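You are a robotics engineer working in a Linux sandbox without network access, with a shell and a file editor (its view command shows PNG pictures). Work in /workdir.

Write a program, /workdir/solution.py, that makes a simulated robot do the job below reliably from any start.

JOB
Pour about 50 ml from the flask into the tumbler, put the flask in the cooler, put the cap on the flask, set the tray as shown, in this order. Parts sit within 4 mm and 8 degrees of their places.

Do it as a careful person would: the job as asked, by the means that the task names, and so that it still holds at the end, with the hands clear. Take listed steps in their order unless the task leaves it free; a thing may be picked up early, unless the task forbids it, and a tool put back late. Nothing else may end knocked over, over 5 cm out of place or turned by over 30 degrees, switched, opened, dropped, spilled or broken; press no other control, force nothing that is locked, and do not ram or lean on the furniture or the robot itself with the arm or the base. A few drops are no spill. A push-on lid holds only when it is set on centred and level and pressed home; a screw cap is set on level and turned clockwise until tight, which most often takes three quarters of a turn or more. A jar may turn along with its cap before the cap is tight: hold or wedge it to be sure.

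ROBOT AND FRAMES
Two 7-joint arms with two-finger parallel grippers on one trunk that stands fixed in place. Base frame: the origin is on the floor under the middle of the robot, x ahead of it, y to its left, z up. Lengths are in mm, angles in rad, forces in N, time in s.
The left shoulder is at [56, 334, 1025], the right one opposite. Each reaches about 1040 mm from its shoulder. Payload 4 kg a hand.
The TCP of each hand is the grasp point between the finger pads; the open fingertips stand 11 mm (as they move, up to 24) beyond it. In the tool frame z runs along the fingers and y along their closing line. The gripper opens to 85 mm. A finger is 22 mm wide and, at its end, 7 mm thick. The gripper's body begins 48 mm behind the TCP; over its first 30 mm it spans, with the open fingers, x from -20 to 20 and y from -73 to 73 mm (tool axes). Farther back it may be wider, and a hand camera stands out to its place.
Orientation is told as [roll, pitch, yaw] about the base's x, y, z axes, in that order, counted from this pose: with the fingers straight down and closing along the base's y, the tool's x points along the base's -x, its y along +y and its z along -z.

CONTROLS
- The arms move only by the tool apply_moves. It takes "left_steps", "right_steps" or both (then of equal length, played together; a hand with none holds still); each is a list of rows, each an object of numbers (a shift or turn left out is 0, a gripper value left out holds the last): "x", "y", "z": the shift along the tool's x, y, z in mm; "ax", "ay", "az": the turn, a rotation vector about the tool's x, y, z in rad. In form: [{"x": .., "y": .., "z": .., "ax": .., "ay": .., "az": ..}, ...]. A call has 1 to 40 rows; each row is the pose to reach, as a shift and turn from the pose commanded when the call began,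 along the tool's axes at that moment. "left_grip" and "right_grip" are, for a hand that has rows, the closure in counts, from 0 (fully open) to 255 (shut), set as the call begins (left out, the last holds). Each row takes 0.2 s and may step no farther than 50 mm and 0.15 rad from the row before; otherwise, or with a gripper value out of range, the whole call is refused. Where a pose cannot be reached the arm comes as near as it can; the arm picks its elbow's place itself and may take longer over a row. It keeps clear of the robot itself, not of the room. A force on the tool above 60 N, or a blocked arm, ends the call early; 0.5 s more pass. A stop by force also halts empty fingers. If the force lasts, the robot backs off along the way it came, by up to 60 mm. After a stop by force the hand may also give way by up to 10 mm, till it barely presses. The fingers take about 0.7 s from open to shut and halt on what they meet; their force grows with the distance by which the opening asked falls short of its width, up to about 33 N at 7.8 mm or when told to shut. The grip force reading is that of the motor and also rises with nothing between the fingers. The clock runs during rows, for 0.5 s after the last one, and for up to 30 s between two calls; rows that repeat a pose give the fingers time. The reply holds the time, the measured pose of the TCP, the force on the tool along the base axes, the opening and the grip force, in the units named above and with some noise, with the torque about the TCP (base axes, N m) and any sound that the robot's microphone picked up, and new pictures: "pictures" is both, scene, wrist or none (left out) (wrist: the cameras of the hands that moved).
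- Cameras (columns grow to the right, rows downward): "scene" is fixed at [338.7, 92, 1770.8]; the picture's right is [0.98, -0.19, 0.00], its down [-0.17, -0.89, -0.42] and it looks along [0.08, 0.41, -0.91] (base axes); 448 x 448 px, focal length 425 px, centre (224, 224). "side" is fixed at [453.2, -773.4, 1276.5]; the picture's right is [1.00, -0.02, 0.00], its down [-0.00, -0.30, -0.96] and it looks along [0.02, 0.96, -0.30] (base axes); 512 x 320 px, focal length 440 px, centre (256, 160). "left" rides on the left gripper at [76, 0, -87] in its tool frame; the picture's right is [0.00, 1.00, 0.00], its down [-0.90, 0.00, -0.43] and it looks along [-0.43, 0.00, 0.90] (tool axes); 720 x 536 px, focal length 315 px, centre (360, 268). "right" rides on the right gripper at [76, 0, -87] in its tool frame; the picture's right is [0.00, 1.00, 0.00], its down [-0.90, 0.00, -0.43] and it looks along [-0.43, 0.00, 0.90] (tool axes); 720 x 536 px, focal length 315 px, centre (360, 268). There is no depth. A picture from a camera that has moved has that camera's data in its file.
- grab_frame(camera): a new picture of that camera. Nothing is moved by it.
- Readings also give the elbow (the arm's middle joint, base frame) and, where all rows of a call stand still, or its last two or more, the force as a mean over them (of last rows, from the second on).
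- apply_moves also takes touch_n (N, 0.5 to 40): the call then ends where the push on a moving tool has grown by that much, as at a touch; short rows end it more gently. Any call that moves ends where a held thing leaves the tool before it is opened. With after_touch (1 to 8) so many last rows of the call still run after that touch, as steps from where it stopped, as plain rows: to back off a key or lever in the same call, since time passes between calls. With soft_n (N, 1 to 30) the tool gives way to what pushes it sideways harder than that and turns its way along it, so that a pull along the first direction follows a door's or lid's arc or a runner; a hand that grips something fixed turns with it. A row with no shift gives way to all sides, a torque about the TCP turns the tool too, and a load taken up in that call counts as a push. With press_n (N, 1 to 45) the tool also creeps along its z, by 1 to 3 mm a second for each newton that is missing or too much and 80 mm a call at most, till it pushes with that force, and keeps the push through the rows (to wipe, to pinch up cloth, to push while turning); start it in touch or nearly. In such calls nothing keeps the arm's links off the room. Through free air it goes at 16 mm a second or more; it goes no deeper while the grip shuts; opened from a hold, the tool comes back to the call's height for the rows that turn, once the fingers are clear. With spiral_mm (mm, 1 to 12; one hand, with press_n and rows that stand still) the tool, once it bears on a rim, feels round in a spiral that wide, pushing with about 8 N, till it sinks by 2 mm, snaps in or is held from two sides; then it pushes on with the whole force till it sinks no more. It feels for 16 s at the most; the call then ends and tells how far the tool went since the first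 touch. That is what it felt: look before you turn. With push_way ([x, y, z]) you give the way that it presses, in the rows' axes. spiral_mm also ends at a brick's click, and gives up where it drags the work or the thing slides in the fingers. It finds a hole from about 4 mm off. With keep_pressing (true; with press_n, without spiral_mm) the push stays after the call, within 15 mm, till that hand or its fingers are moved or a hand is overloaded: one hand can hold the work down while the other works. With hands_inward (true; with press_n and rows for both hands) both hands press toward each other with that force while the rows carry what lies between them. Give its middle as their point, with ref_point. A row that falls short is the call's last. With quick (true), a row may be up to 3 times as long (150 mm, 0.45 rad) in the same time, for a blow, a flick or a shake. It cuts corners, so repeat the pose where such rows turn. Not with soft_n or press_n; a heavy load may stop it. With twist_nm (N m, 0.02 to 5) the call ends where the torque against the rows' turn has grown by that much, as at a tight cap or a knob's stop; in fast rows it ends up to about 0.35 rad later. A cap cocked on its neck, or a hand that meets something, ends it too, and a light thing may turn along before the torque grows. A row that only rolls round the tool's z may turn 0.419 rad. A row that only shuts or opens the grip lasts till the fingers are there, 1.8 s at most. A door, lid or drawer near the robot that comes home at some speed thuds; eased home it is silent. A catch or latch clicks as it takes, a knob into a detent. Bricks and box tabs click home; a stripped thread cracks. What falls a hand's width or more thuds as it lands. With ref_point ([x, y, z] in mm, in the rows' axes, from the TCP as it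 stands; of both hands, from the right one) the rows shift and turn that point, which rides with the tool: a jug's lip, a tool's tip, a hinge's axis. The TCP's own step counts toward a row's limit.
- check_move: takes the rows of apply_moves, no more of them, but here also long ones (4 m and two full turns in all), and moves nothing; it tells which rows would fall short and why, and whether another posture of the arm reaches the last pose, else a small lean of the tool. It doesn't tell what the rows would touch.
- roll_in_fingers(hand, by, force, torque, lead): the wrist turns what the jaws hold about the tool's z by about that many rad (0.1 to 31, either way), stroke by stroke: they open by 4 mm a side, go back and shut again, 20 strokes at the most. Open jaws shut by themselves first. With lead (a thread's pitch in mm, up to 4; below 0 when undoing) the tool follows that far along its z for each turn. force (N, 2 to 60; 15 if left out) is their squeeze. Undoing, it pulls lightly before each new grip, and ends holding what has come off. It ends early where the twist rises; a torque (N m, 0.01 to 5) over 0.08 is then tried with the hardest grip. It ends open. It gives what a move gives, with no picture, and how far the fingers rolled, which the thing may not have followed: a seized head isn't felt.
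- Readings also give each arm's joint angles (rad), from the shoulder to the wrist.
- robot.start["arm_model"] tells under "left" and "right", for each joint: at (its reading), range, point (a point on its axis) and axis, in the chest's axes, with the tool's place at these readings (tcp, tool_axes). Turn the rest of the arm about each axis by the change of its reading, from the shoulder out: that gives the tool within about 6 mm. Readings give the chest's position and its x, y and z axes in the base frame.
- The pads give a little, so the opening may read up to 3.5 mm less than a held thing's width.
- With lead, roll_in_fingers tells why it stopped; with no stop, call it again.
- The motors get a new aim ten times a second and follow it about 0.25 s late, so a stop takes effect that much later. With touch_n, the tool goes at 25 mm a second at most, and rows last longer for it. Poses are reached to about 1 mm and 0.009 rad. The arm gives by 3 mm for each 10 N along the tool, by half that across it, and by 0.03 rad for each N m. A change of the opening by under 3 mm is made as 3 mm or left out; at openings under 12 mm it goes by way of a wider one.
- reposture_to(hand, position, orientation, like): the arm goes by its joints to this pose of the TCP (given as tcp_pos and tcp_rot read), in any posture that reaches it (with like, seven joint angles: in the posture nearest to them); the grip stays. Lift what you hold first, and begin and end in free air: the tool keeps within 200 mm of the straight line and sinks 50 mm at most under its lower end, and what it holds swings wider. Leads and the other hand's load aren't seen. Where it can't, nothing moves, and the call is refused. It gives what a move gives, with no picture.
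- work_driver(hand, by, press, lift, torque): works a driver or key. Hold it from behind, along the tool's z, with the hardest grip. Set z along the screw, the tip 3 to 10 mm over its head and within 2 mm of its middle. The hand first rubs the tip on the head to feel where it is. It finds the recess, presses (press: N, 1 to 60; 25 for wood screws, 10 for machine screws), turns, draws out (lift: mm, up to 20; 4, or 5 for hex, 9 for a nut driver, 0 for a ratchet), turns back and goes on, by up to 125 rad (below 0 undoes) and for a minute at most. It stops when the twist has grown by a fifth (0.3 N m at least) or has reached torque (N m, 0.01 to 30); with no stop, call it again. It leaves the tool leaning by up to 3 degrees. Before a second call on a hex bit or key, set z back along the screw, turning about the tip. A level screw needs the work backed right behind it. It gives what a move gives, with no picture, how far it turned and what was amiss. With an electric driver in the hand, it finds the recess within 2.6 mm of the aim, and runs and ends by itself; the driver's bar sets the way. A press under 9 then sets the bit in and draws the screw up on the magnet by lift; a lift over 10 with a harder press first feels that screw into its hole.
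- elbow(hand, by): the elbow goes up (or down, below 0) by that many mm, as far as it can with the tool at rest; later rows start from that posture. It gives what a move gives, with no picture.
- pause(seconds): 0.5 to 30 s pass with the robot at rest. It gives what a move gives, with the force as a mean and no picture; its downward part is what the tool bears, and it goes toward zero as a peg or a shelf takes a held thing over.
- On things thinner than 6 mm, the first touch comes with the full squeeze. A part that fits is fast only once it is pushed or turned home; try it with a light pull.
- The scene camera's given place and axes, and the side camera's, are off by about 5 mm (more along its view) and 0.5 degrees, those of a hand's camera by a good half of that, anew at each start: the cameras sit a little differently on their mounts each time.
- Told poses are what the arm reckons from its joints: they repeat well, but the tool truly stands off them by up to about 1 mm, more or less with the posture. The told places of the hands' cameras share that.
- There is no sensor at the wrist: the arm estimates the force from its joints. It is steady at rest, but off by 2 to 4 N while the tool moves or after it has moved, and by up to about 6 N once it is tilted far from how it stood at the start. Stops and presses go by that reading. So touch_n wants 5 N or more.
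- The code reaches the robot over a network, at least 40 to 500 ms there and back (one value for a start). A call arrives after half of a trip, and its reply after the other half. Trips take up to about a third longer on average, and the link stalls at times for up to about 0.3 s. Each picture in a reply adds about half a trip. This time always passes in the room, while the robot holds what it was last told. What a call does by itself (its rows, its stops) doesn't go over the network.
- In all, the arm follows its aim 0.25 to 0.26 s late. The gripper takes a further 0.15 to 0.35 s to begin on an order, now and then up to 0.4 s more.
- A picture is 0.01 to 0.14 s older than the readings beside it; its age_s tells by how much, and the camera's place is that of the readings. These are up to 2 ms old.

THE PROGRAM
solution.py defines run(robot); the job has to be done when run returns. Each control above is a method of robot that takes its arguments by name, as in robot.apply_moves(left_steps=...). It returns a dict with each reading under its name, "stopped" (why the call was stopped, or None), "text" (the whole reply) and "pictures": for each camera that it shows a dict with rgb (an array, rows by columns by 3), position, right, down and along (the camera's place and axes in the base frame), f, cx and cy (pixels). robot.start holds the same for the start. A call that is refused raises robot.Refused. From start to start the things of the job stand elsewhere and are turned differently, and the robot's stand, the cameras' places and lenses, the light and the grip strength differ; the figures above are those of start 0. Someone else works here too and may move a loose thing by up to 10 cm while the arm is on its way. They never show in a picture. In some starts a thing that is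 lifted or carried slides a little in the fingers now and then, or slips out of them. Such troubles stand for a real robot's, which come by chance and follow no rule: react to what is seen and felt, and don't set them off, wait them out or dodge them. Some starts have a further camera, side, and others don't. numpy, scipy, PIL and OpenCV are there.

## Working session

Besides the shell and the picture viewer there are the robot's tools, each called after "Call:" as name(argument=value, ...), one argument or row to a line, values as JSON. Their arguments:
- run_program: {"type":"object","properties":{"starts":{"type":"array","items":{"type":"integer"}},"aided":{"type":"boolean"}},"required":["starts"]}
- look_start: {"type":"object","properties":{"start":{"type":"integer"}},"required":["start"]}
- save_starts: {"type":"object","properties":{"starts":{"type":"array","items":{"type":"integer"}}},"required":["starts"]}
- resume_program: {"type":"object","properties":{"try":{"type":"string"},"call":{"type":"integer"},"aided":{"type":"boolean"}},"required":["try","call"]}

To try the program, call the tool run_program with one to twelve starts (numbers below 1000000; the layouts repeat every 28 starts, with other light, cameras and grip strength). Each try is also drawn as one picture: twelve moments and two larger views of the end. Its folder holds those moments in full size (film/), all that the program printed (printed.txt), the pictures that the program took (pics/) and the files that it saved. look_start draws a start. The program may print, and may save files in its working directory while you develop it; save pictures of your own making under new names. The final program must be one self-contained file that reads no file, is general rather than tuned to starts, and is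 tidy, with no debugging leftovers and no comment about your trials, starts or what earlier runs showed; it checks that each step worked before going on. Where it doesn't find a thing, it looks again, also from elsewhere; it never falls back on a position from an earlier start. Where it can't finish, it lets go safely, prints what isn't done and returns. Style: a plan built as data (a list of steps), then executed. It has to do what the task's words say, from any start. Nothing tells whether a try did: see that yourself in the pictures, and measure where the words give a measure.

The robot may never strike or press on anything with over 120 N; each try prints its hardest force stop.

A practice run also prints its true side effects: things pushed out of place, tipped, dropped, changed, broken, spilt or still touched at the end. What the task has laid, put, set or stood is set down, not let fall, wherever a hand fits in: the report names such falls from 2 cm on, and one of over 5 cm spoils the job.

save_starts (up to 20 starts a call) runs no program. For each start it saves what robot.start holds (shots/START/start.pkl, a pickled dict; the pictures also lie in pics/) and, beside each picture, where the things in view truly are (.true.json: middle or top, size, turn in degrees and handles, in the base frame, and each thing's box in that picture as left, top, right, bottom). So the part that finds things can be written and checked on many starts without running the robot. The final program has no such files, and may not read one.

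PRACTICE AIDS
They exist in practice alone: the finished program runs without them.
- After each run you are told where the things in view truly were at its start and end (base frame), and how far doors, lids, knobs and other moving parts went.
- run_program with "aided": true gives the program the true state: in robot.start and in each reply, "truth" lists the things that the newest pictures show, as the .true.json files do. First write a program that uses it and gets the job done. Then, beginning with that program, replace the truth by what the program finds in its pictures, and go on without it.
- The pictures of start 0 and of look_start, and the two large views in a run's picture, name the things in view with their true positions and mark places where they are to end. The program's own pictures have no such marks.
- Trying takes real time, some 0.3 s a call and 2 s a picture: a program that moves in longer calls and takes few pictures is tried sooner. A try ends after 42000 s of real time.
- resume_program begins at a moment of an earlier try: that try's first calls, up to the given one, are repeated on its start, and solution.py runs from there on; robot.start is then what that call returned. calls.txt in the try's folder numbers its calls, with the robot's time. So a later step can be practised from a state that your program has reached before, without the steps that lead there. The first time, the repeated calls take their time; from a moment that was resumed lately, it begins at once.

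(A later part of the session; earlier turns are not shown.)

View /workdir/tmp/v.png

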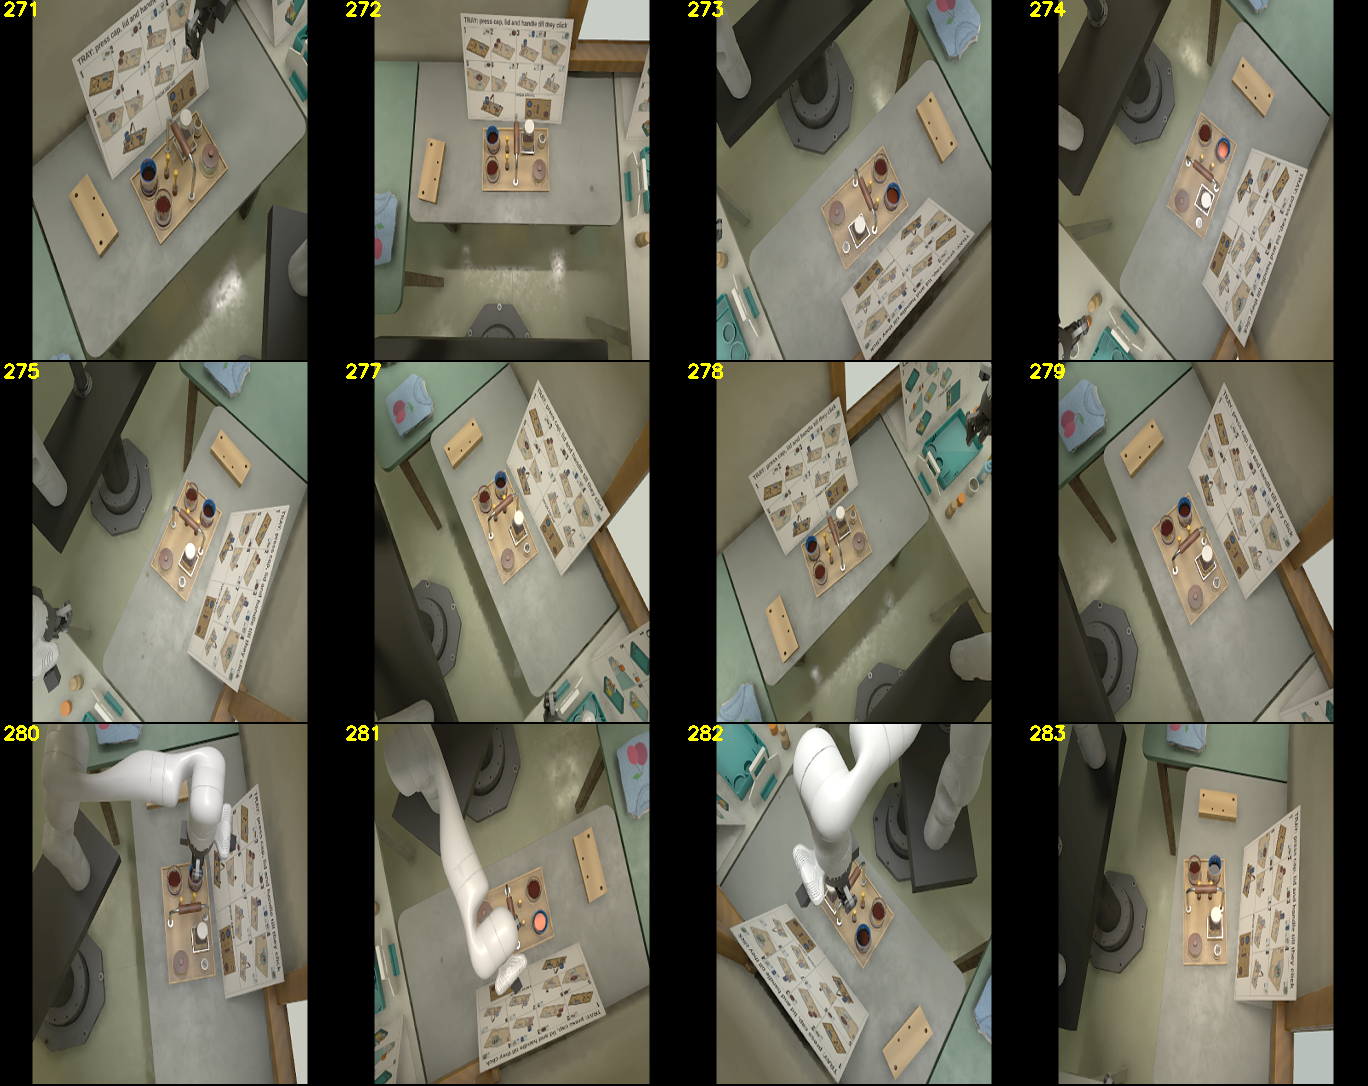

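```bash
cd /workdir; timeout 280 python dips.py 039 2>&1 | cut -c1-200
```

```text
039_start271 82:0(0.83) 90:33(0.81) 97:46(0.82) 105:50(0.82) ['The tumbler holds about 50 ml.\n']
039_start272 106:0(0.82) 114:31(0.79) 121:47(0.78) 128:50(0.75) ['The tumbler holds about 50 ml.\n']
039_start273 81:0(0.78) 90:33(0.75) 98:46(0.76) ['The tumbler holds about 47 ml.\n']
039_start274 109:0(0.82) 116:31(0.79) 123:36(0.79) 130:54(0.79) ['The tumbler holds about 54 ml.\n']
039_start275 82:0(0.81) 90:41(0.80) 98:48(0.80) ['The tumbler holds about 48 ml.\n']
039_start277 87:0(0.84) 94:27(0.80) 102:49(0.78) ['The tumbler holds about 49 ml.\n']
039_start278 87:0(0.77) 94:36(0.73) 102:45(0.71) 109:49(0.69) ['The tumbler holds about 49 ml.\n']
039_start279 83:0(0.84) 90:10(0.83) 98:59(0.83) ['The tumbler holds about 59 ml.\n']
039_start280 68:0(0.76) 75:29(0.73) 83:47(0.71) ['The tumbler holds about 47 ml.\n']
039_start281 74:0(0.84) 82:34(0.82) 89:46(0.82) 97:49(0.82) ['The tumbler holds about 49 ml.\n']
039_start282 92:0(0.83) 101:35(0.80) 108:46(0.80) 115:51(0.75) ['The tumbler holds about 51 ml.\n']
039_start283 85:0(0.84) 92:34(0.82) 100:48(0.82) ['The tumbler holds about 47 ml.\n']
```

```bash
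cd /workdir && cmp solution.py final_039.py && echo identical && python3 -m py_compile solution.py && echo compiles && wc -l solution.py && grep -nE "open\(|truth|pickle|imwrite|\.save\(|np\.load" solution.py; ls
```

```text
identical
compiles
2190 solution.py
__pycache__
an.py
ba.py
ba2.py
ba3.py
br.py
c1.py
c10.py
c2.py
c3.py
c4.py
c5.py
c6.py
c7.py
c8.py
c9.py
caps.py
capv.py
capv2.py
capv3.py
col1.py
coll.py
crop.py
cu.py
cupv.py
d1.py
d2.py
d3.py
d4.py
d5.py
d6.py
d7.py
d8.py
d9.py
dev.py
dips.py
dips2.py
dp.py
dr.py
dv.py
ed.py
ev.py
ex1.py
ex2.py
ex3.py
fake.py
fe.py
ff.py
fh.py
final_023.py
final_028.py
final_030.py
final_032.py
final_039.py
fl1.py
fl10.py
fl11.py
fl12.py
fl13.py
fl14.py
fl15.py
fl2.py
fl3.py
fl4.py
fl5.py
fl6.py
fl7.py
fl8.py
fl9.py
fs.py
ft.py
fv.py
gg.py
gg2.py
gg3.py
gg4.py
gm.py
h262.py
h262b.py
h35.py
hc.py
hv1.py
ins.py
jl.py
jl2.py
kq.py
lg.py
lib0.py
meas.py
mkres.py
mont.py
mv.py
o2.py
off.py
p1.py
p2.py
p3.py
p4.py
p5.py
pg.py
pics
pr.py
pv.py
ring.py
rs.py
runs
sh.py
sheet.py
shots
sill.py
sill2.py
sl.py
solution.py
src
src_012
src_014
src_015
src_016
src_017
src_018
src_020
src_021
src_026
src_028
src_030
src_032
src_036
src_039
st.py
start0
t1.py
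t2.py
t52.py
t_dbg.py
t_drop.py
t_drop2.py
t_flip.py
t_flip2.py
t_leg.py
t_look.py
t_move.py
t_perch.py
t_pour.py
t_prec.py
t_res.py
t_run.py
t_say.py
t_survey.py
tf.py
tmp
tr.py
truth.py
uw.py
vw.py
w.py
w0.py
w12.py
w12b.py
w12c.py
w12d.py
w12e.py
w14.py
wh.py
wh2.py
wl.py
wr.py
wt.py
```

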